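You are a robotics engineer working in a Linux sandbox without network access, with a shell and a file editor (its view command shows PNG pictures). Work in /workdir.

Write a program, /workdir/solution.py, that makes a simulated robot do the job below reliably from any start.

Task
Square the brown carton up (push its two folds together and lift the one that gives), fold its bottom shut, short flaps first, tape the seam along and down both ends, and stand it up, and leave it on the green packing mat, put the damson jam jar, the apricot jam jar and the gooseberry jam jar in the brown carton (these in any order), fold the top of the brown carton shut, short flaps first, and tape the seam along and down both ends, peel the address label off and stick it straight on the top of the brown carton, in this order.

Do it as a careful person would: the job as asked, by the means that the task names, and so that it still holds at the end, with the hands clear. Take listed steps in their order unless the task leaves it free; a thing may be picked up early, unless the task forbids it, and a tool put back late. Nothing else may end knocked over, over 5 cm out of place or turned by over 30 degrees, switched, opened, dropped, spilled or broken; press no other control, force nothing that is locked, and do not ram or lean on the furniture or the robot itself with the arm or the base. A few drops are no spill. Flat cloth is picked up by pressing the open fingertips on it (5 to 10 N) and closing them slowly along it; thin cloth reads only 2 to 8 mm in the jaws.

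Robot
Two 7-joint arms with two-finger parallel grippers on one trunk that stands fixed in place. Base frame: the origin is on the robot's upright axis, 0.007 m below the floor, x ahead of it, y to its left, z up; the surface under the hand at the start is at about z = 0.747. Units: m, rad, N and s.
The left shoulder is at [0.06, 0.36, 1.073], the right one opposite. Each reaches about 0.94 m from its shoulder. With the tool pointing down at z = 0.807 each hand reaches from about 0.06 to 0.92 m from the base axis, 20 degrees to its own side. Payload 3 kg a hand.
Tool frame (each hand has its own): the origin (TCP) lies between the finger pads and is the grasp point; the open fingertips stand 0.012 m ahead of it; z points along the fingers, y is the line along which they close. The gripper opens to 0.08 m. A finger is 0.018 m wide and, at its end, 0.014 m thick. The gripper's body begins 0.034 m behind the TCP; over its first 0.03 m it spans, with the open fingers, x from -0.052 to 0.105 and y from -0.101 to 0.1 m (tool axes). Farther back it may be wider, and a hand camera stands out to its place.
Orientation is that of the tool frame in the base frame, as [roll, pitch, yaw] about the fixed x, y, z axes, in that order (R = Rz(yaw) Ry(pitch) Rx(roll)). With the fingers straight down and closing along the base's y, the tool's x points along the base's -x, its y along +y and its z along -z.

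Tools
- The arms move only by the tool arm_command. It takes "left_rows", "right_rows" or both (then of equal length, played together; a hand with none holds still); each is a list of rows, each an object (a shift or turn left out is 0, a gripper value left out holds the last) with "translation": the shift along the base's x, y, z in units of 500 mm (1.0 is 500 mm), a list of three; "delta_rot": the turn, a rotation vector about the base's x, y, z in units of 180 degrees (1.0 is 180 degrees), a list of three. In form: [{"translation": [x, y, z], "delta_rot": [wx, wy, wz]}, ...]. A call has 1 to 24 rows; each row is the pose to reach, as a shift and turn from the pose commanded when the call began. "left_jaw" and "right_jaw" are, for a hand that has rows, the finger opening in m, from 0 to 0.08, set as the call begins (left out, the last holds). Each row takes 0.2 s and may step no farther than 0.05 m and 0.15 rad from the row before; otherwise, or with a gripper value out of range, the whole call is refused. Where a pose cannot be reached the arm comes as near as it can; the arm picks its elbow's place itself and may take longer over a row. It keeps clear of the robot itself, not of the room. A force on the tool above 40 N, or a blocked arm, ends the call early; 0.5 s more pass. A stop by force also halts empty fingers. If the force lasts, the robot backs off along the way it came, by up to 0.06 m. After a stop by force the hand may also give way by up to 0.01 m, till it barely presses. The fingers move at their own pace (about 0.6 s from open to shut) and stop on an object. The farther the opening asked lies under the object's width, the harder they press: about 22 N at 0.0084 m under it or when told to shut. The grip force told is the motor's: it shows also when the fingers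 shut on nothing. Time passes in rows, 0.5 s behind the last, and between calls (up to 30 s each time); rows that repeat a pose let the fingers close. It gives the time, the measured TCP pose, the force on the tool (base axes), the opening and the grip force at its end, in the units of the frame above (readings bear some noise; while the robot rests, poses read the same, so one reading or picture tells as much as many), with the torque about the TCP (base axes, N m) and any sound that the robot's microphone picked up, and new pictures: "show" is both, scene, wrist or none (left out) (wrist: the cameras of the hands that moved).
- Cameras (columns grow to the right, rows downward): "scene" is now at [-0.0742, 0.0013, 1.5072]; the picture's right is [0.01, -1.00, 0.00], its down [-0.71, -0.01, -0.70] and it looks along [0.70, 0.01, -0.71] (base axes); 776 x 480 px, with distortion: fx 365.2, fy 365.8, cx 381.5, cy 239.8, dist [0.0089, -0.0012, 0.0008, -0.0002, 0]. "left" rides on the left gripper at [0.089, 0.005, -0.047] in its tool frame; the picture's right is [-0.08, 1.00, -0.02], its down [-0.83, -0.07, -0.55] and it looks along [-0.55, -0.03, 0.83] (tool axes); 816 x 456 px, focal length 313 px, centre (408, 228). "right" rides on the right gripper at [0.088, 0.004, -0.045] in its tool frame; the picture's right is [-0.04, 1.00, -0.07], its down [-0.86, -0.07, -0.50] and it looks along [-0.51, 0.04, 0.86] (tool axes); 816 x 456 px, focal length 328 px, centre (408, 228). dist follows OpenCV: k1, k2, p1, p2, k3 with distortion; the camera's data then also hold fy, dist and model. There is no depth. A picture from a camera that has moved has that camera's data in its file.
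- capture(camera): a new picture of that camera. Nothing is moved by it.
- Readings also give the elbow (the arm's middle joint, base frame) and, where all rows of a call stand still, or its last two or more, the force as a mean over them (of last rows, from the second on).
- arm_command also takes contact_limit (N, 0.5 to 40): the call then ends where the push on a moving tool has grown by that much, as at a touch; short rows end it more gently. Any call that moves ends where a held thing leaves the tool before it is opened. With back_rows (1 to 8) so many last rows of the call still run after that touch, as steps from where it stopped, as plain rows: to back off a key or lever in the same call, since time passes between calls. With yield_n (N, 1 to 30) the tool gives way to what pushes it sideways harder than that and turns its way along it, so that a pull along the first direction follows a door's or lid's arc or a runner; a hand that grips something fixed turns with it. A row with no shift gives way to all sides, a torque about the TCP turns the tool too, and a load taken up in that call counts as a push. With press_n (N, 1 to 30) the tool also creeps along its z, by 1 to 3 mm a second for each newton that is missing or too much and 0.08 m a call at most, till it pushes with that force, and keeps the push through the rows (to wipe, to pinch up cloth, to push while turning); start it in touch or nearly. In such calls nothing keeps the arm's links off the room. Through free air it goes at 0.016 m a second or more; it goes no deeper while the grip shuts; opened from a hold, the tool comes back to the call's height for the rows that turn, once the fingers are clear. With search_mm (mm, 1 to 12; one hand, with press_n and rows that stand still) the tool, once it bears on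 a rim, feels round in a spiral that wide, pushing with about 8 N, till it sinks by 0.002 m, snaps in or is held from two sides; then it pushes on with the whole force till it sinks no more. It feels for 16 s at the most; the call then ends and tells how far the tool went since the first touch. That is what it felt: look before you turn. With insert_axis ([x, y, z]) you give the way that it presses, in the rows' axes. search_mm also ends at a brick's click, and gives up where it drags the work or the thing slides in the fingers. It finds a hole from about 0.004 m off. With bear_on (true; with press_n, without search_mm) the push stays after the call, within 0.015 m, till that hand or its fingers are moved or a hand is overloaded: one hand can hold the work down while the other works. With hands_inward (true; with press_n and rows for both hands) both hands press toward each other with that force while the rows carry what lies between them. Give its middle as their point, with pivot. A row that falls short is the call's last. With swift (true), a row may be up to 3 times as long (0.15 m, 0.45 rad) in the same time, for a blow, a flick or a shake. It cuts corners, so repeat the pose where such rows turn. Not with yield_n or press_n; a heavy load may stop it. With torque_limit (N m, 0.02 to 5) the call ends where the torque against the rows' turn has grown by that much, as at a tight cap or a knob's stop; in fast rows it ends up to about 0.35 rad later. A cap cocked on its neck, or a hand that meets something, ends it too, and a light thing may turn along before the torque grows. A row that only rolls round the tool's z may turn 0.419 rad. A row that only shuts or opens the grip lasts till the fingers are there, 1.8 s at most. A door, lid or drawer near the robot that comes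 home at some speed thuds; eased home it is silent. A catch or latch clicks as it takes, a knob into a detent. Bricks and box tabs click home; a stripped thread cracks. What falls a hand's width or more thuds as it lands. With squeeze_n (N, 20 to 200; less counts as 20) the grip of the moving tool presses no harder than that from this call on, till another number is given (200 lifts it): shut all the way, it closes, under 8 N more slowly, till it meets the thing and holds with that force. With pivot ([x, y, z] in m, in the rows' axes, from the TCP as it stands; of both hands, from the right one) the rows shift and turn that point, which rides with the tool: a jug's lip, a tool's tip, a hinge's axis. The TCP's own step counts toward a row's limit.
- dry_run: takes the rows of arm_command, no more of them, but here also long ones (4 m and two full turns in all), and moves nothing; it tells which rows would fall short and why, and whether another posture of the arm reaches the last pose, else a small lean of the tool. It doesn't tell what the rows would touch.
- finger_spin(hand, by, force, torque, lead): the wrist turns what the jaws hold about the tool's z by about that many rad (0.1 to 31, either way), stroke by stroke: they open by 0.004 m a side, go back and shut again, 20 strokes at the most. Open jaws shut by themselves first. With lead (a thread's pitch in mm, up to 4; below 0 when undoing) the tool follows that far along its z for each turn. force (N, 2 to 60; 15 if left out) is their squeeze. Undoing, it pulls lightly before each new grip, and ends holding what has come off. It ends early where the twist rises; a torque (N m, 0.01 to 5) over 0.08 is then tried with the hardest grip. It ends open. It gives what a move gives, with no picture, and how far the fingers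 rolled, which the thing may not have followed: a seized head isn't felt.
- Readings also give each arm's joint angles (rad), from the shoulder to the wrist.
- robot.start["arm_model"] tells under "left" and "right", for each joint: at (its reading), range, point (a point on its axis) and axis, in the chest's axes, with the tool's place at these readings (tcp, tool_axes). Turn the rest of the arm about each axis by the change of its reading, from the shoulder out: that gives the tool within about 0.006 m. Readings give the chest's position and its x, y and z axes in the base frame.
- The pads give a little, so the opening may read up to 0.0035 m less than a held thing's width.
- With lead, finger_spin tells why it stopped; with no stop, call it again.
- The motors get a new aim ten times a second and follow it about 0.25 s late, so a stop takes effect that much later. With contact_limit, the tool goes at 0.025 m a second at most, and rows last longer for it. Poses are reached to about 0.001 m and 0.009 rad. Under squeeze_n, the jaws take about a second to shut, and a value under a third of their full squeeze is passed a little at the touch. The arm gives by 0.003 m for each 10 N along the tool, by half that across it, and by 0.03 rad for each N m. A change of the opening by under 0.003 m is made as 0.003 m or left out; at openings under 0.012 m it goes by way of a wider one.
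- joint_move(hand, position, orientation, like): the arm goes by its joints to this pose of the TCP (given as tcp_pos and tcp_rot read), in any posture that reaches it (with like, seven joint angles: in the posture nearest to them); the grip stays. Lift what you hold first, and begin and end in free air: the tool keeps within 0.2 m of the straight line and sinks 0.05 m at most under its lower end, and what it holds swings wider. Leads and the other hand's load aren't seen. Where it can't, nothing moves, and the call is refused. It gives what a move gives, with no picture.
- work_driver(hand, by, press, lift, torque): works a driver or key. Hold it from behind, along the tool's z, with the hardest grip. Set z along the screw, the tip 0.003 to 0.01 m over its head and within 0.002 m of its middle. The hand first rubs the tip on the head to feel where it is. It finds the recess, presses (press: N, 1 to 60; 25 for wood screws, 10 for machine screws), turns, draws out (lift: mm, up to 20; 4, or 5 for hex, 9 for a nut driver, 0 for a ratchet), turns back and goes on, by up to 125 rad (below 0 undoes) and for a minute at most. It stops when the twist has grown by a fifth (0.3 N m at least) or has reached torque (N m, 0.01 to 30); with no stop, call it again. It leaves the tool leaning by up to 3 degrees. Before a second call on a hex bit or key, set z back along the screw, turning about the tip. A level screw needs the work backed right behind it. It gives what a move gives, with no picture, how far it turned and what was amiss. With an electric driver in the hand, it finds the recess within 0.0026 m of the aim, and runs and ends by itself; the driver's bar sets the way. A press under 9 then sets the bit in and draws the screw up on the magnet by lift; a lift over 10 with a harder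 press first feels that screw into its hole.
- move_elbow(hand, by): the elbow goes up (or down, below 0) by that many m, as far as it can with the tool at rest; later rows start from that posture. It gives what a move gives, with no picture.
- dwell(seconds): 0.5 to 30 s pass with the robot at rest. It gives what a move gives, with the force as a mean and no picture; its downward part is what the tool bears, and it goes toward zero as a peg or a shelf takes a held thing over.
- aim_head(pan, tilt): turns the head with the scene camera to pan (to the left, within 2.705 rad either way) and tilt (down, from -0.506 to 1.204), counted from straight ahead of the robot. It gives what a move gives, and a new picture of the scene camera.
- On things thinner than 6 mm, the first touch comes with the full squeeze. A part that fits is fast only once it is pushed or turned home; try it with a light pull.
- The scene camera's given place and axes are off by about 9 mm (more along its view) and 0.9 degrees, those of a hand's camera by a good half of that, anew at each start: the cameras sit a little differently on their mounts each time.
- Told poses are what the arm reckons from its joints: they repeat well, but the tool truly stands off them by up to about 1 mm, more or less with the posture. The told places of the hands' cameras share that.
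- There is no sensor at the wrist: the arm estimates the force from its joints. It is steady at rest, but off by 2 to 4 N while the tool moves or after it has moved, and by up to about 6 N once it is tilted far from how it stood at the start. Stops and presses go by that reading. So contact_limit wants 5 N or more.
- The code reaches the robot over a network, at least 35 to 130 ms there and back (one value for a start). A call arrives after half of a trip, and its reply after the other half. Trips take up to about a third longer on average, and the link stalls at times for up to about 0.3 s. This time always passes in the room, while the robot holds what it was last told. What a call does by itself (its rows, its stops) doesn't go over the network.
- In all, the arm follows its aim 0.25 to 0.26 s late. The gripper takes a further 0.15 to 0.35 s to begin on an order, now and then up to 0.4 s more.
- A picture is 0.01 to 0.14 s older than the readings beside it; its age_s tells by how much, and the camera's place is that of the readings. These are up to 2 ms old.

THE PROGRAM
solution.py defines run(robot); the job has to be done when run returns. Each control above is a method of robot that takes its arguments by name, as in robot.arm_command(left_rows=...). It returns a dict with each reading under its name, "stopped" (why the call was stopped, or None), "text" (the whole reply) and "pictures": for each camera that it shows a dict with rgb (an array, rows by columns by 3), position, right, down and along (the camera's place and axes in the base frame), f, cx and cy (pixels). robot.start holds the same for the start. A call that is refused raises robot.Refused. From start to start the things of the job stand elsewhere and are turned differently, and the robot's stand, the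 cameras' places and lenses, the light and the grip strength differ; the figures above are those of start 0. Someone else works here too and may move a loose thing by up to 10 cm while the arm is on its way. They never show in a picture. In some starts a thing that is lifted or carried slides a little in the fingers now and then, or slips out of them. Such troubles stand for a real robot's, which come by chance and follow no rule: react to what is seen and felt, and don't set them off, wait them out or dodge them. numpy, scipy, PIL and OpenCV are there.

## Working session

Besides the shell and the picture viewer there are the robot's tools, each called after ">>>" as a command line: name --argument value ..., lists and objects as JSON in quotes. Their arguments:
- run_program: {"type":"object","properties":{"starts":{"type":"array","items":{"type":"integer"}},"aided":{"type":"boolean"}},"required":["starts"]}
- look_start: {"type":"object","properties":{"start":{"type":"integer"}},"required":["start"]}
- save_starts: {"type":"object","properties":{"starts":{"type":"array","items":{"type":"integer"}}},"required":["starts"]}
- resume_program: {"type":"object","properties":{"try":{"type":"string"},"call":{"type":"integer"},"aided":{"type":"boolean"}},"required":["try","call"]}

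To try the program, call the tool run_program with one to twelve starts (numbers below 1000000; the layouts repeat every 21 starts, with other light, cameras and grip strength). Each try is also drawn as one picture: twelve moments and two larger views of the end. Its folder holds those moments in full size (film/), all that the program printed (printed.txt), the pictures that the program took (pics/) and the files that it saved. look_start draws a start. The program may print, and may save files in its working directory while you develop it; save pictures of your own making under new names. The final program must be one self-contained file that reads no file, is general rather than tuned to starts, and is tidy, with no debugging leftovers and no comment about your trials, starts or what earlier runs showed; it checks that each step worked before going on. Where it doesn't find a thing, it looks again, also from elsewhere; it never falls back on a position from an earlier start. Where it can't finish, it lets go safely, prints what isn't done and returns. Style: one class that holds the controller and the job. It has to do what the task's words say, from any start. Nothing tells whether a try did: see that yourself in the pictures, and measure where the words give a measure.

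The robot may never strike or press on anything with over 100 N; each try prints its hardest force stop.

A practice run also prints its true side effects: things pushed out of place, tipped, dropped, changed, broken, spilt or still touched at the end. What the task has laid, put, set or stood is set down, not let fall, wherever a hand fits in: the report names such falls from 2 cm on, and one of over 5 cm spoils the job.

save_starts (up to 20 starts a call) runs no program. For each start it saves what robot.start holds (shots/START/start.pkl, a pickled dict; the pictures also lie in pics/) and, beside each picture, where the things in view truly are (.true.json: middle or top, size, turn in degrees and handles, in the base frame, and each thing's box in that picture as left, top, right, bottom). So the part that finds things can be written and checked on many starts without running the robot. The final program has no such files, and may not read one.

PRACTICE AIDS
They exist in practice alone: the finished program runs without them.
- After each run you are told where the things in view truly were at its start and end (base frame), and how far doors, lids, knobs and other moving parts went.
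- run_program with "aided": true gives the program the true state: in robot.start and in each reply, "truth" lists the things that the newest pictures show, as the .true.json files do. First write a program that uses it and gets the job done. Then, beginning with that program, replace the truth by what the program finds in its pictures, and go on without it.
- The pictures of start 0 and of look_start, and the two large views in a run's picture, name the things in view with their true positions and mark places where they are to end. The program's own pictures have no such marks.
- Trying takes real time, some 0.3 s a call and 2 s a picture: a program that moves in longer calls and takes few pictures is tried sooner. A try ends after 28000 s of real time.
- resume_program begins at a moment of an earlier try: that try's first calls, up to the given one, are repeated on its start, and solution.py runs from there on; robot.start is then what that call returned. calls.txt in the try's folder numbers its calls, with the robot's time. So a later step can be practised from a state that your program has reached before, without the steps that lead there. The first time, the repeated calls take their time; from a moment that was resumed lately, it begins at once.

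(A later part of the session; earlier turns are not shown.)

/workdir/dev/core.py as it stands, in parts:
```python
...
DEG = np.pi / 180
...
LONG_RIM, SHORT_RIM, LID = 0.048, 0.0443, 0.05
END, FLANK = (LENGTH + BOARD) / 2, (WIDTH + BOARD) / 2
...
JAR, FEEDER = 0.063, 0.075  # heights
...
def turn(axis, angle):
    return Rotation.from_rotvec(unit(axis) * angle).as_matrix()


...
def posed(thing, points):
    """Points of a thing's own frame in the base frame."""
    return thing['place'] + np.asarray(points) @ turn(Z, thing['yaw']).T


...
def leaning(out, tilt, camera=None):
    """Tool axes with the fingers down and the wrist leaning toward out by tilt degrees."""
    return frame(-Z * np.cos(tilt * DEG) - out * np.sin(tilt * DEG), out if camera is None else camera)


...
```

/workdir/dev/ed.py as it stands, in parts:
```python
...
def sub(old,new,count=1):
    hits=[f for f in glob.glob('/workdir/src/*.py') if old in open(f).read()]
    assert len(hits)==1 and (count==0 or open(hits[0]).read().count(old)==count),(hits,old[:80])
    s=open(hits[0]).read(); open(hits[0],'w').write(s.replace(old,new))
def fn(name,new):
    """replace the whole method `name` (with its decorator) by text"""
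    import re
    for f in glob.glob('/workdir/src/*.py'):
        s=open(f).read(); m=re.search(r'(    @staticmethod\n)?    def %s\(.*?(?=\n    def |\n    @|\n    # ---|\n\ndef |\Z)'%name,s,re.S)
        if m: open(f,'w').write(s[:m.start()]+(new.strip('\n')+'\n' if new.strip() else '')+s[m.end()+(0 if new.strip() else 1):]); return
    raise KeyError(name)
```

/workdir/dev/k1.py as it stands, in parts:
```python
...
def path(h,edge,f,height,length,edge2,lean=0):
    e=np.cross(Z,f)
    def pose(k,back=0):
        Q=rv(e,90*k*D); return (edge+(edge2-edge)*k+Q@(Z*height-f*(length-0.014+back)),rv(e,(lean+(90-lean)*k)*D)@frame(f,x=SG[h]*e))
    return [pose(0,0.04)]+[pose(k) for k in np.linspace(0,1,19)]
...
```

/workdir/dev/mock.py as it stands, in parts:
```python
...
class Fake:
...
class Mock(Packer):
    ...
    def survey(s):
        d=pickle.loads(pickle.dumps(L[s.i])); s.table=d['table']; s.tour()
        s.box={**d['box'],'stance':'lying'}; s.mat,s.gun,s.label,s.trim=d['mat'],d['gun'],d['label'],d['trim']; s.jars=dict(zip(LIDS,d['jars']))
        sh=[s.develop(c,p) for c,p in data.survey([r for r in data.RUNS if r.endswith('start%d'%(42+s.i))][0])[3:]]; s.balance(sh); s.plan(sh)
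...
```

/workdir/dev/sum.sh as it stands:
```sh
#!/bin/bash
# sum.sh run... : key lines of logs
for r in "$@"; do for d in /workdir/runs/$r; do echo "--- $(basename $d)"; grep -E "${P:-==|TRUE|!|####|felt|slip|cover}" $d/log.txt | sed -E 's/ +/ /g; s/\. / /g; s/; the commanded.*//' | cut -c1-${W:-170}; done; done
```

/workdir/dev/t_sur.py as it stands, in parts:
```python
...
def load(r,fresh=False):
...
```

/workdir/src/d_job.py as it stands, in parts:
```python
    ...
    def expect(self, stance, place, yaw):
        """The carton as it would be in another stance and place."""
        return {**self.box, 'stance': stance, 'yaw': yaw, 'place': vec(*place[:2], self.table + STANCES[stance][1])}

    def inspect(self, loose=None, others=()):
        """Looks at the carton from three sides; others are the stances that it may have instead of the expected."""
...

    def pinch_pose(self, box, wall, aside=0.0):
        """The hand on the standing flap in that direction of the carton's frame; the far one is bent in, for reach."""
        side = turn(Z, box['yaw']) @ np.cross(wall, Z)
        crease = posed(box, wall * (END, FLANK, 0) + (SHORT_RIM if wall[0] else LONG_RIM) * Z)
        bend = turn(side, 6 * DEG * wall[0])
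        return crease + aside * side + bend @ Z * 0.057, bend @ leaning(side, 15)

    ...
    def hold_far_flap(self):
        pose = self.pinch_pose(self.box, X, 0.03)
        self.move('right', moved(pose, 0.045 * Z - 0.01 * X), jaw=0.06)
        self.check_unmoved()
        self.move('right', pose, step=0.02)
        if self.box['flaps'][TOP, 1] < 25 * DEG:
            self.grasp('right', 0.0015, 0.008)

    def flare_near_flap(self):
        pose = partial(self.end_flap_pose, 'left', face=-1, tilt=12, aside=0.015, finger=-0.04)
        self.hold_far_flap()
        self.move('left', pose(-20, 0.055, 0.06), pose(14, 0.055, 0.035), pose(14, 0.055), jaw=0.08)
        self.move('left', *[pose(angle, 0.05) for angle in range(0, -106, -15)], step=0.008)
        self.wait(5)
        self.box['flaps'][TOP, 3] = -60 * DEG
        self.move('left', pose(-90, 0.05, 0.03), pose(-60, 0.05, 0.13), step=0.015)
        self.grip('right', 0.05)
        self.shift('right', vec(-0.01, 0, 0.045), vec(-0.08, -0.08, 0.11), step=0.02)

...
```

```bash
cd /workdir/dev && export OMP_NUM_THREADS=1 && time LIM=0.045 python3 mock.py | grep -E "^[0-9]|arms|REACH" | cut -c1-170; P='==|!|####|slip|cover' W=130 ./sum.sh 068_start104 068_start112
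```

```text
0 t 780 calls 363 pics 101 bay [ 0.67  -0.004] 0 bench [ 0.683 -0.062] [ 0.521 -0.645] [ 0.601 -0.652] [ 0.681 -0.658]
1 t 776 calls 359 pics 101 bay [0.656 0.031] 0 bench [ 0.728 -0.105] [ 0.548 -0.613] [ 0.627 -0.622] [ 0.707 -0.631]
2 t 777 calls 363 pics 101 bay [ 0.675 -0.113] 0 bench [ 0.73  -0.101] [ 0.55  -0.743] [ 0.63 -0.75] [ 0.558 -0.663]
3 t 766 calls 351 pics 97 bay [ 0.64  -0.058] 0 bench [ 0.682 -0.061] [ 0.529 -0.644] [ 0.609 -0.648] [ 0.709 -0.653]
4 t 776 calls 359 pics 101 bay [0.608 0.021] 8 bench [ 0.71  -0.078] [ 0.59  -0.644] [ 0.67  -0.644] [ 0.59  -0.564]
5 t 778 calls 359 pics 101 bay [0.6   0.086] 0 bench [ 0.695 -0.014] [ 0.578 -0.54 ] [ 0.658 -0.539] [ 0.577 -0.46 ]
6 t 780 calls 362 pics 101 bay [ 0.64  -0.099] 0 bench [ 0.697 -0.07 ] [ 0.563 -0.65 ] [ 0.643 -0.652] [ 0.722 -0.654]
7 t 778 calls 359 pics 101 bay [0.666 0.004] 0 bench [ 0.737 -0.065] [ 0.604 -0.588] [ 0.684 -0.589] [ 0.764 -0.591]
8 t 781 calls 363 pics 101 bay [ 0.65  -0.011] 0 bench [ 0.674 -0.061] [ 0.499 -0.671] [ 0.578 -0.678] [ 0.658 -0.685]
9 t 781 calls 363 pics 101 bay [ 0.62  -0.061] 0 bench [ 0.687 -0.1  ] [ 0.526 -0.713] [ 0.606 -0.719] [ 0.686 -0.726]
10 t 782 calls 363 pics 101 bay [ 0.65  -0.131] 0 bench [ 0.701 -0.184] [ 0.51  -0.775] [ 0.59  -0.784] [ 0.669 -0.793]
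11 t 780 calls 363 pics 101 bay [ 0.602 -0.028] 0 bench [ 0.702 -0.075] [ 0.553 -0.635] [ 0.633 -0.639] [ 0.713 -0.643]
12 t 780 calls 363 pics 101 bay [ 0.624 -0.152] 0 bench [ 0.716 -0.142] [ 0.543 -0.742] [ 0.623 -0.749] [ 0.703 -0.745]
13 t 778 calls 359 pics 101 bay [ 0.67 -0.07] 0 bench [ 0.737 -0.091] [ 0.681 -0.668] [ 0.672 -0.589] [ 0.757 -0.629]
14 t 799 calls 371 pics 105 bay [ 0.662 -0.001] 0 bench [ 0.723 -0.063] [ 0.654 -0.598] [ 0.734 -0.59 ] [ 0.646 -0.518]
15 t 776 calls 363 pics 101 bay [ 0.639 -0.045] 0 bench [ 0.726 -0.105] [ 0.553 -0.653] [ 0.633 -0.661] [ 0.712 -0.668]
16 t 772 calls 359 pics 101 bay [ 0.62  -0.049] 0 bench [ 0.701 -0.06 ] [ 0.64  -0.647] [ 0.719 -0.638] [ 0.631 -0.567]
17 t 778 calls 362 pics 101 bay [ 0.61  -0.127] 0 bench [ 0.692 -0.097] [ 0.518 -0.707] [ 0.597 -0.714] [ 0.677 -0.72 ]
18 t 776 calls 359 pics 101 bay [ 0.621 -0.056] 0 bench [ 0.706 -0.085] [ 0.542 -0.615] [ 0.622 -0.622] [ 0.701 -0.63 ]
19 t 775 calls 359 pics 101 bay [ 0.645 -0.002] 0 bench [0.719 0.007] [ 0.608 -0.521] [ 0.688 -0.519] [ 0.607 -0.441]
20 t 775 calls 359 pics 101 bay [0.631 0.063] 0 bench [ 0.697 -0.046] [ 0.543 -0.562] [ 0.623 -0.567] [ 0.703 -0.572]
crease_bottom_long_flaps:1010 l arms min 0.013 all
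crease_bottom_long_flaps:1010 r arms min 0.013 all
crease_bottom_long_flaps:1013 l arms min 0.013 all
crease_bottom_long_flaps:1013 r arms min 0.013 all
flare_long_flaps:1207 r arms min 0.023 all
flare_long_flaps:1209 l arms min 0.024 all
flare_long_flaps:1209 r arms min 0.023 all
flare_long_flaps:1210 l arms min 0.026 all
flare_long_flaps:1210 r arms min 0.031 all
flare_near_flap:1226 l arms min -0.001 all
flare_near_flap:1227 l arms min 0.008 all
flare_near_flap:1230 l arms min 0.009 all
flare_near_flap:1231 r arms min 0.009 all
flare_near_flap:1232 r arms min 0.013 all
crease_top:1281 l arms min 0.031 [0, 1, 2, 3, 4, 6, 8, 9, 10, 11, 12, 15, 17, 18]
crease_top:1283 l arms min 0.015 all
crease_top:1281 r arms min 0.016 all
crease_top:1283 r arms min 0.026 all
crease_top:1288 l arms min 0.021 all
crease_top:1288 r arms min 0.018 all
lay_label:1334 r arms min 0.016 all
lay_label:1335 r arms min 0.018 all
lay_label:1336 r arms min 0.027 all
lay_label:1337 l arms min 0.027 all
lay_label:1338 l arms min 0.030 all
lay_tape:1165 r arms min 0.009 [5]
lay_tape:1167 l arms min 0.018 [5]
lay_tape:1169 l arms min 0.044 [5]
lay_tape:1170 r arms min 0.043 [5]
lay_label:1339 r arms min 0.044 [5]
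tip_up:940 r arms min 0.033 [6, 17]
tip_up:942 r arms min 0.033 [6, 17]
drag:863 l arms min 0.006 [14, 19]
tip_up:943 r arms min 0.038 [17]
--- 068_start104
0 #### STEP 0 make room
18 == survey lying [0.687 0.124 0.744] yaw 18.6 ang 2.0 [0 0 0 0 0 0 0 0.] match 0.87
64 == inspect lying [0.687 0.124 0.744] yaw 18.7 ang 2.1 [ 0 0 0 1 0 -0 0 0.] match 0.85
82 == inspect lying [0.632 0.065 0.744] yaw 0.6 ang 2.3 [ 0 -0 0 1 0 -0 1 1.] match 0.80
82 #### STEP 1 square the carton up
114 == inspect lying [0.631 0.022 0.746] yaw 0.9 ang 91.5 [-0 -0 1 1 -0 -0 1 1.] match 0.76
114 #### STEP 2 fold its bottom shut
130 == inspect inverted [ 0.662 -0.032 0.865] yaw 90.1 ang 80.2 [-0 0 1 1 1 -0 1 0.] match 0.82
146 == inspect inverted [ 0.662 -0.033 0.865] yaw 89.8 ang 88.6 [-0 90 0 90 2 -0 1 -0.] match 0.86
161 == inspect inverted [ 0.675 -0.044 0.865] yaw 1.9 ang 89.1 [-0 90 1 90 2 0 -0 0.] match 0.76
175 == inspect inverted [ 0.674 -0.044 0.865] yaw 1.7 ang 88.9 [54 90 53 86 2 1 -0 1.] match 0.85
175 #### STEP 3 tape its bottom
 slip [ 0.002 -0.002 0.005]
 cover ends True
251 == inspect inverted [ 0.675 -0.042 0.865] yaw 2.1 ang 88.7 [90 90 90 90 2 1 0 1.] match 0.78
 cover 1.0
251 #### STEP 4 stand it on the mat
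269 == inspect on end [ 0.7 -0.044 0.849] yaw 2.0 ang 88.8 [90 90 90 90 2 0 0 1.] match 0.75
285 == inspect upright [ 0.675 -0.046 0.796] yaw -1.5 ang 88.5 [90 90 90 90 2 0 1 0.] match 0.83
300 == inspect upright [ 0.696 -0.043 0.796] yaw -5.5 ang 88.5 [90 90 90 90 2 1 1 0.] match 0.85
300 #### STEP 5 put the jars in
314 == inspect upright [ 0.696 -0.042 0.796] yaw -5.4 ang 88.5 [ 90 90 90 90 -61 1 -61 0.] match 0.90
332 == inspect upright [ 0.695 -0.04 0.796] yaw -6.8 ang 88.6 [ 89 90 89 90 -61 1 -60 -60.] match 0.84
357 == inspect upright [ 0.695 -0.04 0.796] yaw -6.9 ang 88.5 [ 89 90 89 90 -61 1 -60 -60.] match 0.87
383 == inspect upright [ 0.696 -0.036 0.796] yaw -6.3 ang 88.5 [ 89 90 89 90 -61 2 -61 -60.] match 0.85
408 == inspect upright [ 0.696 -0.037 0.796] yaw -6.5 ang 88.4 [ 89 90 89 90 -61 2 -60 -60.] match 0.86
408 #### STEP 6 fold its top shut
435 == inspect upright [ 0.693 -0.037 0.796] yaw -8.5 ang 88.3 [89 90 89 90 46 88 47 88.] match 0.89
435 #### STEP 7 tape its top
 slip [ 0 -0.001 -0.102]
 cover ends False
526 == inspect upright [ 0.693 -0.037 0.796] yaw -8.4 ang 88.5 [89 90 88 90 90 90 90 90.] match 0.60
 slip [ 0.001 -0.001 -0.005]
 cover ends True
601 == inspect upright [ 0.694 -0.037 0.796] yaw -8.4 ang 88.4 [89 90 88 90 90 90 90 90.] match 0.87
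 cover 1.0
601 #### STEP 8 stick the label on
635 == inspect upright [ 0.694 -0.037 0.796] yaw -8.3 ang 88.4 [88 90 88 90 90 90 90 90.] match 0.81
653 == inspect upright [ 0.694 -0.037 0.796] yaw -8.4 ang 88.5 [88 90 88 90 90 90 90 90.] match 0.82
653 #### END t1087 cpu 39
--- 068_start112
0 #### STEP 0 make room
18 == survey lying [0.674 0.082 0.745] yaw 8.7 ang 2.0 [0 0 0 0 0 0 0 0.] match 0.81
64 == inspect lying [0.675 0.082 0.745] yaw 8.6 ang 1.9 [ 0 0 0 0 0 0 -0 0.] match 0.84
83 == inspect lying [0.67 0.021 0.745] yaw 3.3 ang 1.8 [ 1 0 1 0 0 -0 0 1.] match 0.83
101 == inspect lying [0.667 0.008 0.745] yaw 2.3 ang 1.9 [ 1 0 1 0 0 -0 0 1.] match 0.83
101 #### STEP 1 square the carton up
133 == inspect lying [ 0.666 -0.037 0.746] yaw 2.4 ang 91.7 [ 0 -0 1 1 -0 -0 0 -0.] match 0.82
133 #### STEP 2 fold its bottom shut
149 == inspect inverted [ 0.671 -0.051 0.865] yaw 91.1 ang 80.5 [-0 0 1 1 1 -0 0 -0.] match 0.71
165 == inspect inverted [ 0.671 -0.052 0.865] yaw 90.5 ang 89.0 [-0 90 1 90 1 -1 0 -0.] match 0.84
180 == inspect inverted [ 0.676 -0.067 0.865] yaw 1.9 ang 89.0 [ 0 90 1 90 1 -0 -1 -0.] match 0.76
194 == inspect inverted [ 0.677 -0.068 0.865] yaw 2.0 ang 87.7 [53 90 53 90 1 -0 -0 0.] match 0.84
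194 #### STEP 3 tape its bottom
 slip [ 0.001 -0 -0.002]
 cover ends True
267 == inspect inverted [ 0.678 -0.067 0.865] yaw 2.2 ang 87.9 [90 90 90 90 1 -0 0 0.] match 0.81
 cover 1.0
267 #### STEP 4 stand it on the mat
285 == inspect on end [ 0.701 -0.067 0.85 ] yaw 2.4 ang 87.7 [90 90 90 90 1 -0 0 0.] match 0.68
301 == inspect upright [ 0.681 -0.068 0.796] yaw -2.6 ang 87.7 [90 90 90 90 2 -0 1 -0.] match 0.76
316 == inspect upright [ 0.737 -0.062 0.796] yaw -9.7 ang 87.5 [90 90 90 90 2 1 2 0.] match 0.83
331 == inspect upright [ 0.737 -0.062 0.796] yaw -9.8 ang 87.4 [90 90 90 90 3 1 2 0.] match 0.83
346 == inspect upright [ 0.737 -0.062 0.796] yaw -9.9 ang 87.5 [90 90 90 90 3 1 2 0.] match 0.84
346 #### STEP 5 put the jars in
360 == inspect upright [ 0.737 -0.062 0.796] yaw -9.8 ang 87.6 [ 89 90 89 90 -60 1 -60 -0.] match 0.85
378 == inspect upright [ 0.737 -0.057 0.796] yaw -12.3 ang 87.6 [ 89 90 89 90 -60 1 -59 -64.] match 0.82
404 == inspect upright [ 0.737 -0.058 0.796] yaw -12.4 ang 87.6 [ 89 90 89 90 -60 1 -60 -63.] match 0.82
430 == inspect upright [ 0.738 -0.055 0.796] yaw -11.9 ang 87.6 [ 89 90 89 90 -60 1 -60 -62.] match 0.83
455 == inspect upright [ 0.739 -0.057 0.796] yaw -13.0 ang 87.5 [ 88 90 89 90 -60 1 -60 -62.] match 0.81
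455 #### STEP 6 fold its top shut
482 == inspect upright [ 0.738 -0.056 0.796] yaw -15.7 ang 87.6 [88 90 88 90 48 88 47 88.] match 0.83
482 #### STEP 7 tape its top
 slip [ 0 0 -0.01]
 cover ends True
555 == inspect upright [ 0.738 -0.056 0.796] yaw -15.7 ang 87.5 [88 90 88 90 90 90 90 90.] match 0.79
 cover 1.0
555 #### STEP 8 stick the label on
588 == inspect upright [ 0.738 -0.056 0.796] yaw -15.8 ang 87.6 [88 90 88 90 90 90 90 90.] match 0.74
606 == inspect upright [ 0.738 -0.056 0.796] yaw -15.8 ang 87.5 [88 90 88 90 90 90 90 90.] match 0.73
606 #### END t1017 cpu 39
real	1m50.285s
user	3m10.960s
sys	0m2.708s
```

```bash
cd /workdir/dev && cat mq.py; cat ed.py; cat ../src/c_see.py
```

```text
"""mq.py: mock only the label step"""
from mock import *
def one(i):
    f=Fake(); m=Mock(f); m.i=i; f.job=m; m.survey(); m.box=m.expect('upright',m.bench['place'],0.0); m.box['flaps'][:]=np.pi/2; m.box['angle']=np.pi/2; m.jars={}; m.inspect(); f.rep={}; m.stick_label(); return f.rep
from multiprocessing import Pool
agg={}
for i,rep in enumerate(Pool(2).map(one,range(21))):
    for k,d in rep.items():
        for a,v in d.items():
            if v<(0.025 if a!='jump' else 0): agg.setdefault((k,a),[]).append((i,v))
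for (k,a),v in agg.items():
    if 'peel' not in k[0]: print(*k,a,'min %.3f'%min(x for _,x in v),'all' if len(v)==21 else [i for i,_ in v])
import glob
def sub(old,new,count=1):
    hits=[f for f in glob.glob('/workdir/src/*.py') if old in open(f).read()]
    assert len(hits)==1 and (count==0 or open(hits[0]).read().count(old)==count),(hits,old[:80])
    s=open(hits[0]).read(); open(hits[0],'w').write(s.replace(old,new))
def fn(name,new):
    """replace the whole method `name` (with its decorator) by text"""
    import re
    for f in glob.glob('/workdir/src/*.py'):
        s=open(f).read(); m=re.search(r'(    @staticmethod\n)?    def %s\(.*?(?=\n    def |\n    @|\n    # ---|\n\ndef |\Z)'%name,s,re.S)
        if m: open(f,'w').write(s[:m.start()]+(new.strip('\n')+'\n' if new.strip() else '')+s[m.end()+(0 if new.strip() else 1):]); return
    raise KeyError(name)

    # ------------------------------------------------------------------ seeing

    def look(self, *cameras):
        self.wait(0.5)
        return [self.develop(name, self.robot.capture(camera=name)['pictures'][name]) for name in cameras]

    def develop(self, camera, picture):
        axes = np.column_stack([picture[name] for name in ('right', 'down', 'along')])
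        shot = SimpleNamespace(camera=camera, rgb=cv2.GaussianBlur(np.asarray(picture['rgb'], np.float32), (0, 0), 0.8),
                               place=vec(*picture['position']), axes=Rotation.from_matrix(axes).as_matrix(),
                               focal=vec(picture['f'], picture.get('fy', picture['f'])), dist=picture.get('dist'),
                               centre=vec(picture['cx'], picture['cy']) - 0.5)
        self.sort_colours(shot)
        return shot

    def sort_colours(self, shot):
        """Notes the hue and the kind of colour of each pixel."""
        shot.hue = -np.diff(np.log(shot.rgb + 4)) - np.float32(self.cast[shot.camera])
        shot.kind = np.int8(np.argmin([((shot.hue - np.float32(hue)) ** 2).sum(-1) for hue in HUES.values()], axis=0))
        light = shot.rgb.max(-1) / np.median(shot.rgb.max(-1))
        for name, least in (('white', 0.8), ('table', 0.55)):
            shot.kind[(shot.kind == KINDS.index(name)) & (light < least)] = KINDS.index('black')
        shot.kind[(shot.kind == KINDS.index('orange')) & (shot.rgb[..., 0] < 90)] = KINDS.index('card')
        shot.kind[[0, -1]] = shot.kind[:, [0, -1]] = KINDS.index('unseen')

    def balance(self, shots):
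        """Learns each camera's colour cast from the flat carton."""
        points = self.panels(self.box).mean(1)
        for camera in self.cast:
            hues = [self.sample(shot, shot.hue, points) for shot in shots if shot.camera == camera]
            self.cast[camera] += np.nan_to_num(np.nanmedian(hues, (0, 1)) - HUES['card'])
        for shot in shots:
            self.sort_colours(shot)

    def project(self, shot, points, trim=None):
        """Where points of the base frame lie in a picture. The trim corrects the camera's told mounting."""
        trim = self.trim[shot.camera] if trim is None else trim
        local = (points - shot.place - shot.axes @ trim[:3]) @ (shot.axes @ cv2.Rodrigues(trim[3:])[0])
        flat = np.clip(local[..., :2] / np.maximum(local[..., 2:], 1e-3), -8, 8)
        if shot.dist is not None:
            k1, k2, p1, p2, k3 = shot.dist
            r2 = np.minimum((flat ** 2).sum(-1, keepdims=True), 3)
            skew = vec(p2, p1)
            flat = flat * (1 + r2 * (k1 + r2 * (k2 + r2 * k3)) + 2 * (flat @ skew)[..., None]) + r2 * skew
        return flat * shot.focal + shot.centre

    def sample(self, shot, image, points):
        """What an image of this shot holds at points of the base frame; nan outside of it."""
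        return pick(image, self.project(shot, points))

    @staticmethod
    def shows(shot, pixels, kinds):
        """Whether these pixels have one of these kinds of colour."""
        rows, columns = shot.kind.shape
        u, v = np.moveaxis((pixels + 0.5).astype(int), -1, 0)
        return np.array([name in kinds for name in KINDS])[shot.kind[v.clip(0, rows - 1), u.clip(0, columns - 1)]]

    def share(self, shots, points, kinds):
        """The share of the points that the pictures show in these kinds of colour."""
        hits, seen = 0, 0.1
        for shot in shots:
            pixels = self.project(shot, points)
            hits = hits + self.shows(shot, pixels, kinds).mean(-1)
            seen = seen + self.shows(shot, pixels, but()).mean(-1)
        return hits / np.maximum(seen, len(shots) / 3)

    def agreement(self, shots, marks, places, yaw=0.0):
        """How well all marks (points, kinds of colour) agree with the pictures at each of the places."""
        return np.prod([self.share(shots, places[:, None] + points @ turn(Z, yaw).T, kinds) for points, kinds in marks], axis=0)

    def search(self, shots, marks, places, yaws):
        scores = np.array([self.agreement(shots, marks, places, yaw) for yaw in yaws])
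        i, j = np.unravel_index(scores.argmax(), scores.shape)
        return {'place': places[j].copy(), 'yaw': yaws[i], 'score': scores[i, j]}

    def edges(self, shot, solids, kinds, reach, trim=None):
        """Pairs points on the joint outline of convex solids with colour edges up to reach pixels away."""
        pixels = self.project(shot, np.vstack(solids), trim)
        covered = np.zeros(shot.kind.shape, np.uint8)
        samples, first = [], 0
        for solid in solids:
            hull = first + cv2.convexHull(np.float32(pixels[first:first + len(solid)]), returnPoints=False).ravel()
            first += len(solid)
            cv2.fillConvexPoly(covered, np.int32(pixels[hull] * 16), 1, shift=4)
            for a, b in zip(hull, np.roll(hull, -1)):
                count = min(int(np.linalg.norm(pixels[b] - pixels[a]) / 5 + 0.7), 80)
                samples += [(a, b, (k + 0.5) / count) for k in range(count)]
        a, b, share = np.reshape(samples, (-1, 3)).T
        a, b = a.astype(int), b.astype(int)
        blend = np.eye(first)[a] * (1 - share[:, None]) + np.eye(first)[b] * share[:, None]
        spots = self.project(shot, blend @ np.vstack(solids), trim)
        normals = (pixels[b] - pixels[a]) @ np.array([[0, -1], [1, 0]])
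        normals /= np.linalg.norm(normals, axis=1, keepdims=True)
        beyond = spots + 2.5 * normals
        keep = ~self.shows(shot, beyond, ['unseen'])
        keep[keep] = covered[tuple((beyond[keep] + 0.5).astype(int).T[::-1])] == 0
        blend, spots, normals = blend[keep], spots[keep], normals[keep]
        if not keep.any():
            return blend, spots, normals, 0
        reach = round(reach * max(1, 0.3 / np.linalg.norm(np.vstack(solids).mean(0) - shot.place)))
        steps = np.arange(-reach - 1.5, reach + 1.6, 0.5)
        lines = np.float32(spots[:, None] + steps[:, None] * normals[:, None])
        profile = cv2.remap(shot.rgb, lines[..., 0], lines[..., 1], cv2.INTER_CUBIC)
        fall = profile[:, :-4] - profile[:, 4:]
        fall = fall @ vec(*TINTS[kinds[0]]) if kinds else abs(fall).max(2)
        lines, across = lines[:, 3:-3], 3 * normals[:, None]
        before, here, after = fall[:, :-2], fall[:, 1:-1], fall[:, 2:]
        crest = (here > before) & (here >= after) & (here > 4)
        if kinds:
            crest &= self.shows(shot, lines - across, kinds) & ~self.shows(shot, lines + across, [*kinds, 'unseen'])
        found = np.flatnonzero(crest.any(1))
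        best = found, (here * crest / (1 + (steps[3:-3] / reach) ** 2))[found].argmax(1)
        shift = 0.25 * (after - before)[best] / (2 * here - before - after)[best]
        return blend[found], lines[best] + shift[:, None] * normals[found], normals[found], len(spots)

    def fit(self, shots, shape, guess, slack, reaches=(20, 12, 6, 4, 3, 3)):
        """Adjusts the entries of a guess that slack names till the shape's outlines lie on the pictures' edges.

        The shape maps such a state to (solids, kinds of colour) pairs. The result's 'match' is the share of the
        outline that lies on an edge.
        """
        spread = np.concatenate([np.ravel(value) for value in slack.values()])
        ends = np.cumsum([np.size(value) for value in slack.values()])
        free = np.eye(len(spread))[spread > 0]

        def state(x):
            changes = np.split(x @ free * spread, ends[:-1])
            return {**guess, **{name: guess[name] + change.reshape(np.shape(guess[name]))
                                for name, change in zip(slack, changes)}}

        def misses(x):
            now = state(x)
            corners = [np.vstack(solids) for solids, _ in shape(now)]
            return np.concatenate([((self.project(shot, blend @ corners[part], now.get(shot.camera)) - spots)
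                                    * normals).sum(1) for shot, part, blend, spots, normals, _ in pairs])

        x = np.zeros(len(free))
        for reach in reaches:
            at = state(x)
            pairs = [(shot, part, *self.edges(shot, solids, kinds, reach, at.get(shot.camera)))
                     for part, (solids, kinds) in enumerate(shape(at)) for shot in shots]
            miss = misses(x)
            slope = np.column_stack([(misses(x + 1e-3 * e) - miss) / 1e-3 for e in np.eye(len(x))])
            step = np.zeros(len(x))
            for scale in np.geomspace(reach, reach / 6, 6):
                weight = 1 / (1 + ((miss + slope @ step) / scale) ** 2) / 4
                step = -np.linalg.solve(slope.T * weight @ slope + np.eye(len(x)), slope.T * weight @ miss + x)
            x = x + step
        return {**state(x), 'match': (abs(misses(x)) < 1.2).sum() / max(sum(pair[-1] for pair in pairs), 1)}

    def settle(self, shots, shape, guess):
        """Fits a thing that can only have shifted and turned on what it stands on."""
        return self.fit(shots, shape, guess, dict(place=vec(0.01, 0.01, 0), yaw=0.1), (10, 6, 4, 3, 3))

    def panels(self, box):
        """The corners of the carton's four walls and eight flaps."""
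        slant = vec(-np.cos(box['angle']), np.sin(box['angle']), 0)
        solids = []
        for wall, (along, span, other, rim) in enumerate([(X, LENGTH, -WIDTH * slant, LONG_RIM),
                                                          (slant, WIDTH, LENGTH * X, SHORT_RIM),
                                                          (-X, LENGTH, WIDTH * slant, LONG_RIM),
                                                          (-slant, WIDTH, -LENGTH * X, SHORT_RIM)]):
            out = np.cross(along, Z)
            middle = (other + BOARD * out) / 2
            slab = grid((-0.5, 0.5), (-0.5, 0.5), (0, 1))
            solids.append(middle - rim * Z + slab @ np.array([(span + 0.0024) * along, BOARD * out, 2 * rim * Z]))
            for end, fold in zip((-Z, Z), box['flaps'][:, wall]):
                cos, sin = np.cos(fold), np.sin(fold)
                solids.append(middle + rim * end + slab @ np.array(
                    [(span - 0.005) * along, BOARD * (cos * out + sin * end), FLAP * (cos * end - sin * out)]))
        solids = np.array(solids)
        if box['stance'] == 'lying':
            solids += WIDTH / 2 * slant + BOARD * Y
        return posed(box, solids @ STANCES[box['stance']][0].T)

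    def carton_shape(self, box):
        return [(self.panels(box), ('card', 'orange'))]

    def gun_shape(self, gun):
        web = np.array([(x, y, z) for x, y in ((0.047, 0.028), (0.115, -0.054)) for z in (0.005, 0.053)])
        solids = ring(0.0537, (0.0055, 0.054), 28), grid((-0.188, -0.06), (-0.037, -0.017), (0.0146, 0.0437)), web
        return [([posed(gun, solid) for solid in solids], ('orange', 'red', 'card'))]

    def sheet_shape(self, size, kind):
        return lambda sheet: [([posed(sheet, grid((-0.5, 0.5), (-0.5, 0.5), [0]) * size)], (kind,))]

    def table_top(self, step, height=0.0, near=None, span=0.13):
        """Places over the table: all that are within reach, or those around a given one."""
        if near is None:
            return grid(np.arange(0.45, 1.0, step), np.arange(-0.85, 0.65, step), [self.table + height])
        offsets = np.arange(-span, span + step / 2, step)
        return grid(near[0] + offsets, near[1] + offsets, [self.table + height])

    def locate(self, shots, marks, height, step, yaws=(0,), near=None, avoid=()):
        """A coarse search for marks, and a finer one around its result."""
        places = self.table_top(step, height, near)
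        if self.mat:
            places = places[clearance(places, self.mat, TABLE) < 0]
        for thing in avoid:
            places = places[np.linalg.norm(places - thing['place'], axis=1) > 0.05]
        found = self.search(shots, marks, places, yaws)
        yaws = found['yaw'] + np.ptp(yaws) / len(yaws) * np.linspace(-0.8, 0.8, min(len(yaws), 5))
        return self.search(shots, marks, self.table_top(step / 3, height, found['place'], step), yaws)

    def calibrate(self, doubt):
        """Corrects the cameras' mountings till all survey pictures agree on the flat carton's outline."""
        shots, box = self.overview
        mounting = vec(0.003, 0.003, 0.009, 0.006, 0.006, 0.006)
        guess = {**box, **self.trim, 'place': vec(*box['place'][:2], self.table)}
        slack = dict(place=vec(0.02, 0.02, doubt), yaw=0.1, scene=2 * mounting, left=mounting, right=mounting)
        box = self.fit(shots, self.carton_shape, guess, slack, (24, 16, 10, 6, 4, 3, 3))
        trim = {camera: box.pop(camera) for camera in self.trim}
        if box['match'] < 0.45:
            return None
        self.overview, self.trim, self.table = (shots, box), trim, box['place'][2]
        return box

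    def find_flat_carton(self, shots):
        marks = [(patch(0.21, 0.31), ['card']), (border(0.27, 0.375), but('card'))]
        found = self.locate(shots[:5], marks, 0.005, 0.03, np.arange(-90, 90, 12) * DEG)
        for yaw in (found['yaw'], wrap(found['yaw'] + np.pi)):
            self.overview = shots, dict(place=found['place'] + WIDTH / 2 * heading(yaw + np.pi / 2), yaw=yaw,
                                      angle=2 * DEG, flaps=np.zeros((2, 4)), stance='lying')
            box = self.calibrate(0.01)
            if box is None:
                return None
            # The slot between the upper layer's flaps tells the carton's bottom from its top.
            if self.shade(shots, box, -0.04) > self.shade(shots, box, -0.1):
                return box
        return None

    def shade(self, shots, box, offset):
        """How much darker than the card beside it a line across the flat carton's flaps is."""
        points = posed(box, grid((-0.1, -0.085, -0.07, 0.07, 0.085, 0.1), offset + vec(-0.01, 0, 0.01), [0.01]))
        return np.nansum([(self.sample(shot, shot.rgb, points)[:, 0].reshape(-1, 3) @ vec(1, -2, 1)).clip(-40, 40)
                          for shot in shots])

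    def card_map(self, shot):
        """How much each fourth pixel speaks for the carton; brown counts in full only in front of the table."""
        kind = shot.kind[::4, ::4]
        v, u = np.indices(kind.shape).reshape(2, -1)
        rays = np.column_stack([(4 * np.column_stack([u, v]) - shot.centre) / shot.focal, 1 + 0 * u]) @ shot.axes.T
        ground = shot.place + rays * (self.table - shot.place[2]) / np.minimum(rays[:, 2:], -0.01)
        on_table = clearance(ground, self.mat, ((-0.2, 0.15), (-0.35, 0.35))).reshape(kind.shape) < 0
        worth = vec(*[{'card': 1, 'orange': 1, 'mat': -2, 'table': -2}.get(name, -0.2) for name in KINDS])[kind]
        return np.minimum(worth, 0.1 + on_table) * (4 * np.linalg.norm(self.mat['place'] - shot.place) / shot.focal[0]) ** 2

    def cover(self, shots, maps, box):
        solids, total = self.panels(box), 0
        for shot, worth in zip(shots, maps):
            mask = np.zeros(worth.shape, np.uint8)
            for corners in self.project(shot, solids):
                cv2.fillConvexPoly(mask, cv2.convexHull(np.int32(corners * 4)), 1, shift=4)
            total += worth[mask > 0].sum()
        return 3000 * total

    def rims(self, shots, end, box):
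        """How well the pictures bear out the visible rims of the flaps at one end of the carton."""
        corners = self.panels(box).reshape(12, 2, 2, 2, 3).mean(2)
        origins = corners[:, 0, 0]
        sides = corners[:, (1, 0), (0, 1)] - origins[:, None]
        normals = np.cross(sides[:, 0], sides[:, 1])[:, None]
        to_panel = np.linalg.inv(np.hstack([sides, normals / np.linalg.norm(normals, axis=2, keepdims=True)]))
        stretches = np.linspace([(0, 0.3), (1, 0.3), (0.05, 1), (0.35, 1), (0.65, 1)],
                                [(0, 0.95), (1, 0.95), (0.35, 1), (0.65, 1), (0.95, 1)], 8, axis=1).reshape(-1, 2)
        points = (origins[:, None] + stretches @ sides)[1 + end::3].reshape(-1, 3)
        faces = (origins[:, None] + grid((0.15, 0.5, 0.85), (0.5, 0.8), [0])[:, :2] @ sides)[1 + end::3]
        local, total = (points - origins[:, None]) @ to_panel, 0
        for shot in shots:
            eye = (shot.place - origins[:, None]) @ to_panel
            crossing = local + (eye - local) * (local[..., 2:] / (local - eye + 1e-9)[..., 2:])
            hidden = ((local[..., 2] * np.sign(eye[..., 2]) < -0.003) & (abs(crossing[..., :2] - 0.5) < 0.52).all(2)).any(0)
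            pixels = self.project(shot, points).reshape(-1, 8, 2)
            across = (pixels[:, -1] - pixels[:, 0]) @ np.array([[0, -1], [1, 0]])
            length = np.linalg.norm(across, axis=1) + 1e-9
            width = np.linspace(-1, 1, 7) * max(2, 0.004 * shot.focal[0] / np.linalg.norm(box['place'] - shot.place))
            strips = pixels[:, :, None] + width[:, None] * (across / length[:, None])[:, None, None]
            contrast = np.ptp(np.log(pick(shot.rgb, strips).mean(1) + 20), axis=1).max(1)
            weight = (1 - hidden.reshape(-1, 8).mean(1)) * np.minimum(length / 20, np.tile((0.3, 0.3, 1, 1, 1), 4))
            total += np.nansum(weight * (np.tanh(contrast / 0.25) - 0.5))
            total -= 0.4 * self.shows(shot, self.project(shot, faces), but('card', 'orange')).sum()
        return total

    @staticmethod
    def tune(box, dials, merit):
        """Tries the notches of each dial (entry, notch, count to either side) in turn, and keeps the best."""
        for name, notch, count in dials:
            trials = {k: {**box, name: box[name] + k * notch} for k in range(-count, count + 1)}
            sound = [k for k, trial in trials.items() if 0 < trial['angle'] < 2.2 and abs(trial['flaps']).max() < 1.9]
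            box = trials[max([0, *sound], key=lambda k: merit(trials[k]) - min(0.1 * abs(k), 0.5))]
        return box

    def find_carton(self, shots, box, loose=None):
        """Finds the carton from a guess: by the area that it covers, then by its edges.

        Loose names what else may be far from the guess: the 'angle' between its walls, or the flaps of BOTTOM or TOP.
        """
        cover = partial(self.cover, shots, [self.card_map(shot) for shot in shots])
        dials = [('place', 0.02 * X), ('place', 0.02 * Y), ('yaw', 0.12)] + [('angle', 0.3)] * (loose == 'angle')
        box = self.tune(box, [(name, size * notch, 5) for size in (1, 1, 0.4, 0.2) for name, notch in dials], cover)
        slack = dict(place=vec(0.01, 0.01, 0), yaw=0.1, angle=min(0.1, box['angle'] / 4), flaps=np.full((2, 4), 0.02))
        if loose in (BOTTOM, TOP):
            box = self.fit(shots, self.carton_shape, box, slack, (12, 8, 5))
            dials = [('flaps', 0.07 * one, 50) for one in np.eye(8).reshape(2, 4, 2, 4)[loose]]
            box = self.tune(box, 2 * dials, partial(self.rims, shots, loose))
        box = self.fit(shots, self.carton_shape, box, slack, (12, 8, 5, 4, 3, 3))
        return {**box, 'score': cover(box) * box['match']}

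    def find_mat(self, shots):
        marks = [(border(0.27, 0.35), ['mat']), (border(0.27, 0.35), ['mat', 'card']),
                 (border(0.33, 0.41), but('mat'))]
        found = self.locate(shots[:5], marks, 0, 0.024, np.arange(-40, 41, 8) * DEG)
        mat = self.fit(shots, self.sheet_shape(MAT, 'mat'), found, dict(place=vec(0.01, 0.01, 0), yaw=0.1), (12, 6, 3))
        return mat if mat['match'] > 0.15 else None

    def find_gun(self, shots, near=None):
        handle = grid(np.linspace(-0.175, -0.075, 5), [-0.027], [0.04])
        marks = [(ring(0.02, [0.054], 4), ['red']), (ring(0.045, [0.05], 6), ['orange']), (handle, ['red']),
                 (grid((-0.17, -0.12), (-0.08, 0.03), [0.02]), but('red'))]
        found = self.locate(shots[:5], marks, 0, 0.021, np.arange(-180, 180, 10) * DEG, near)
        gun = max((self.settle(shots, self.gun_shape, {**found, 'yaw': found['yaw'] + skew}) for skew in (0, -0.12, 0.12)),
                  key=lambda fitted: fitted['match'])
        gun = self.settle(shots, self.gun_shape, gun)
        return gun if gun['match'] > 0.3 else None

    def lid_colours(self, kind):
        """In glare the green lid looks like the mat, which does no harm once the jar has been taken away from it."""
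        return [kind, 'mat'] if kind == 'lime' and kind in self.parked else [kind]

    def find_jar(self, shots, kind, near=None):
        """The middle of the top of the lid of this colour. Glare may whiten the top, but not the lid's side."""
        def lid(colours, jar):
            return [([jar['place'] + ring(0.0215, (0, -jar['skirt']))], colours)]

        def refine(place):
            slack = dict(place=vec(0.01, 0.01, 0.002), skirt=0.01)
            guess = {'place': vec(*place[:2], self.table + JAR), 'skirt': 0.016}
            rough = self.fit(shots, partial(lid, kinds), guess, slack, (8, 5, 3, 2))
            jar = self.fit(shots, partial(lid, []), rough, slack, (8, 5, 3, 2))
            agreement = self.agreement(shots, marks, jar['place'][None])[0]
            return {**jar, 'score': agreement * rough['match'] * jar['match'] ** 2}

        kinds = self.lid_colours(kind)
        marks = [(ring(0.0195, [-0.005, -0.013], 12), kinds), (ring(0.014, [0], 6), but('table', 'black')),
                 (ring(0.038, [0], 12), but(*kinds, 'red'))]
        likely = []
        for _ in range(4):
            likely.append(refine(self.locate(shots, marks, JAR, 0.009, near=near, avoid=likely)['place']))
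        jar = max(likely if near is None else [*likely, refine(near)], key=lambda jar: jar['score'])
        is_expected = near is not None and np.linalg.norm(jar['place'] - near) < 0.012
        return jar if jar['score'] > (0.015 if is_expected else 0.035) else None

    def find_label(self, shots, near=None):
        rim = grid((-0.01, 0.03, 0.06, 0.09), (-0.045, 0.045), [0])
        marks = [(patch(0.07, 0.044, 3), ['white']), (np.vstack([rim, 0.06 * X, 0.09 * X]), ['black']),
                 (border(0.2, 0.2) + 0.04 * X, but('black'))]
        slack, likely = dict(place=vec(0.01, 0.01, 0.001), yaw=0.1), []
        for _ in range(3):
            found = self.locate(shots, marks, FEEDER, 0.021, np.arange(-90, 91, 15) * DEG, near, likely)
            likely.append(self.fit(shots, self.sheet_shape(LABEL, 'white'), found, slack, (10, 6, 4, 3, 3)))
        label = max(likely, key=lambda fitted: fitted['match'])
        return label if label['match'] > 0.45 else None
```

```bash
cd /workdir/dev && export OMP_NUM_THREADS=1 && cat > _e.py <<'E'
from ed import *
fn('pinch_pose','''
    def pinch_pose(self, box, wall, aside=0.0, tilt=15):
        """The hand on the standing flap in that direction of the carton's frame; the far one is bent in, for reach."""
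        side = turn(Z, box['yaw'] + wall[0] * np.cos(self.box['angle'])) @ np.cross(wall, Z)
        crease = posed(box, wall * (END, FLANK, 0) + (SHORT_RIM if wall[0] else LONG_RIM) * Z)
        bend = turn(side, 5 * DEG * wall[0])
        return crease + aside * side + bend @ Z * 0.057, bend @ leaning(side, tilt)
''')
sub("self.pinch_pose(self.box, X, 0.03)","self.pinch_pose(self.box, X, 0.035, 19)")
sub("face=-1, tilt=12, aside=0.015, finger=-0.04","face=-1, tilt=19, aside=0.022, finger=-0.04")
E
python3 _e.py; cat > mq.py <<'E'
"""mq.py 'code': mock of single steps with the carton upright on the bench"""
from mock import *
def prep(i):
    f=Fake(); m=Mock(f); m.i=i; f.job=m; m.survey(); return {k:getattr(m,k) for k in('table','jars','spots','box','mat','gun','label','bay','bench')}
def one(i):
    f=Fake(); m=Mock(f); m.i=i; f.job=m; m.__dict__.update(S[i]); m.box=m.expect('upright',m.bench['place'],m.bench['yaw']); m.box['flaps'][0]=np.pi/2; m.box['flaps'][1]=0; m.box['angle']=88.5*DEG
    m.jars={k:{'place':v+JAR*Z} for k,v in m.spots.items()}; m.inspect(); f.rep={}; exec(sys.argv[1]); return f.rep
from multiprocessing import Pool
if '-n' in sys.argv or not os.path.exists('/tmp/mq.pkl'): pickle.dump(Pool(2).map(prep,range(21)),open('/tmp/mq.pkl','wb'))
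S=pickle.load(open('/tmp/mq.pkl','rb'))
agg={}
for i,rep in enumerate(Pool(2).map(one,range(21))):
    for k,d in rep.items():
        for a,v in d.items():
            if v<{'jump':-9,'arms':0.04}.get(a,0.012): agg.setdefault((k,a),[]).append((i,v))
for (k,a),v in agg.items():
    print(*k,a,'min %.3f max %.3f'%(min(x for _,x in v),max(x for _,x in v)),'all' if len(v)==21 else [i for i,_ in v])
E
time python3 mq.py 'm.slide_to(m.bench,X); m.inspect(); m.fill(); m.shut_top()' -n
```

```text
flare_long_flaps:1207 r arms min 0.023 max 0.038 [0, 1, 2, 3, 4, 6, 7, 9, 10, 11, 12, 13, 14, 15, 16, 17, 18, 19, 20]
flare_long_flaps:1209 l arms min 0.024 max 0.037 all
flare_long_flaps:1209 r arms min 0.023 max 0.034 all
flare_long_flaps:1210 l carton min 0.003 max 0.003 all
flare_long_flaps:1210 l arms min 0.026 max 0.038 all
flare_long_flaps:1210 r carton min 0.003 max 0.003 all
flare_long_flaps:1210 r arms min 0.031 max 0.040 [0, 1, 2, 3, 4, 5, 6, 7, 8, 10, 11, 12, 13, 14, 15, 16, 17, 18, 20]
flare_near_flap:1227 l carton min -0.000 max -0.000 all
flare_near_flap:1230 l carton min 0.004 max 0.004 all
load_jar:1242 r carton min -0.002 max -0.002 all
load_jar:1243 r carton min -0.002 max -0.002 all
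load_jar:1244 r carton min 0.000 max 0.000 all
load_jar:1245 r carton min -0.002 max -0.002 all
crease_top:1275 l carton min 0.000 max 0.000 all
crease_top:1278 r carton min -0.002 max -0.002 all
crease_top:1281 l carton min 0.000 max 0.000 all
crease_top:1281 l arms min 0.027 max 0.039 [0, 1, 2, 3, 4, 6, 8, 9, 10, 11, 12, 15, 17, 18]
crease_top:1283 l carton min -0.002 max -0.002 all
crease_top:1283 l arms min 0.010 max 0.016 all
crease_top:1281 r carton min -0.000 max -0.000 all
crease_top:1281 r arms min 0.011 max 0.020 all
crease_top:1283 r carton min -0.001 max -0.001 all
crease_top:1283 r arms min 0.026 max 0.034 all
crease_top:1288 l arms min 0.021 max 0.027 all
crease_top:1288 r arms min 0.018 max 0.025 all
lift_jar:816 r jar min 0.007 max 0.012 [5, 14, 19]
flare_near_flap:1230 l arms min 0.040 max 0.040 [12]
flare_near_flap:1231 r arms min 0.040 max 0.040 [12]
real	0m53.437s
user	1m30.337s
sys	0m2.329s
```

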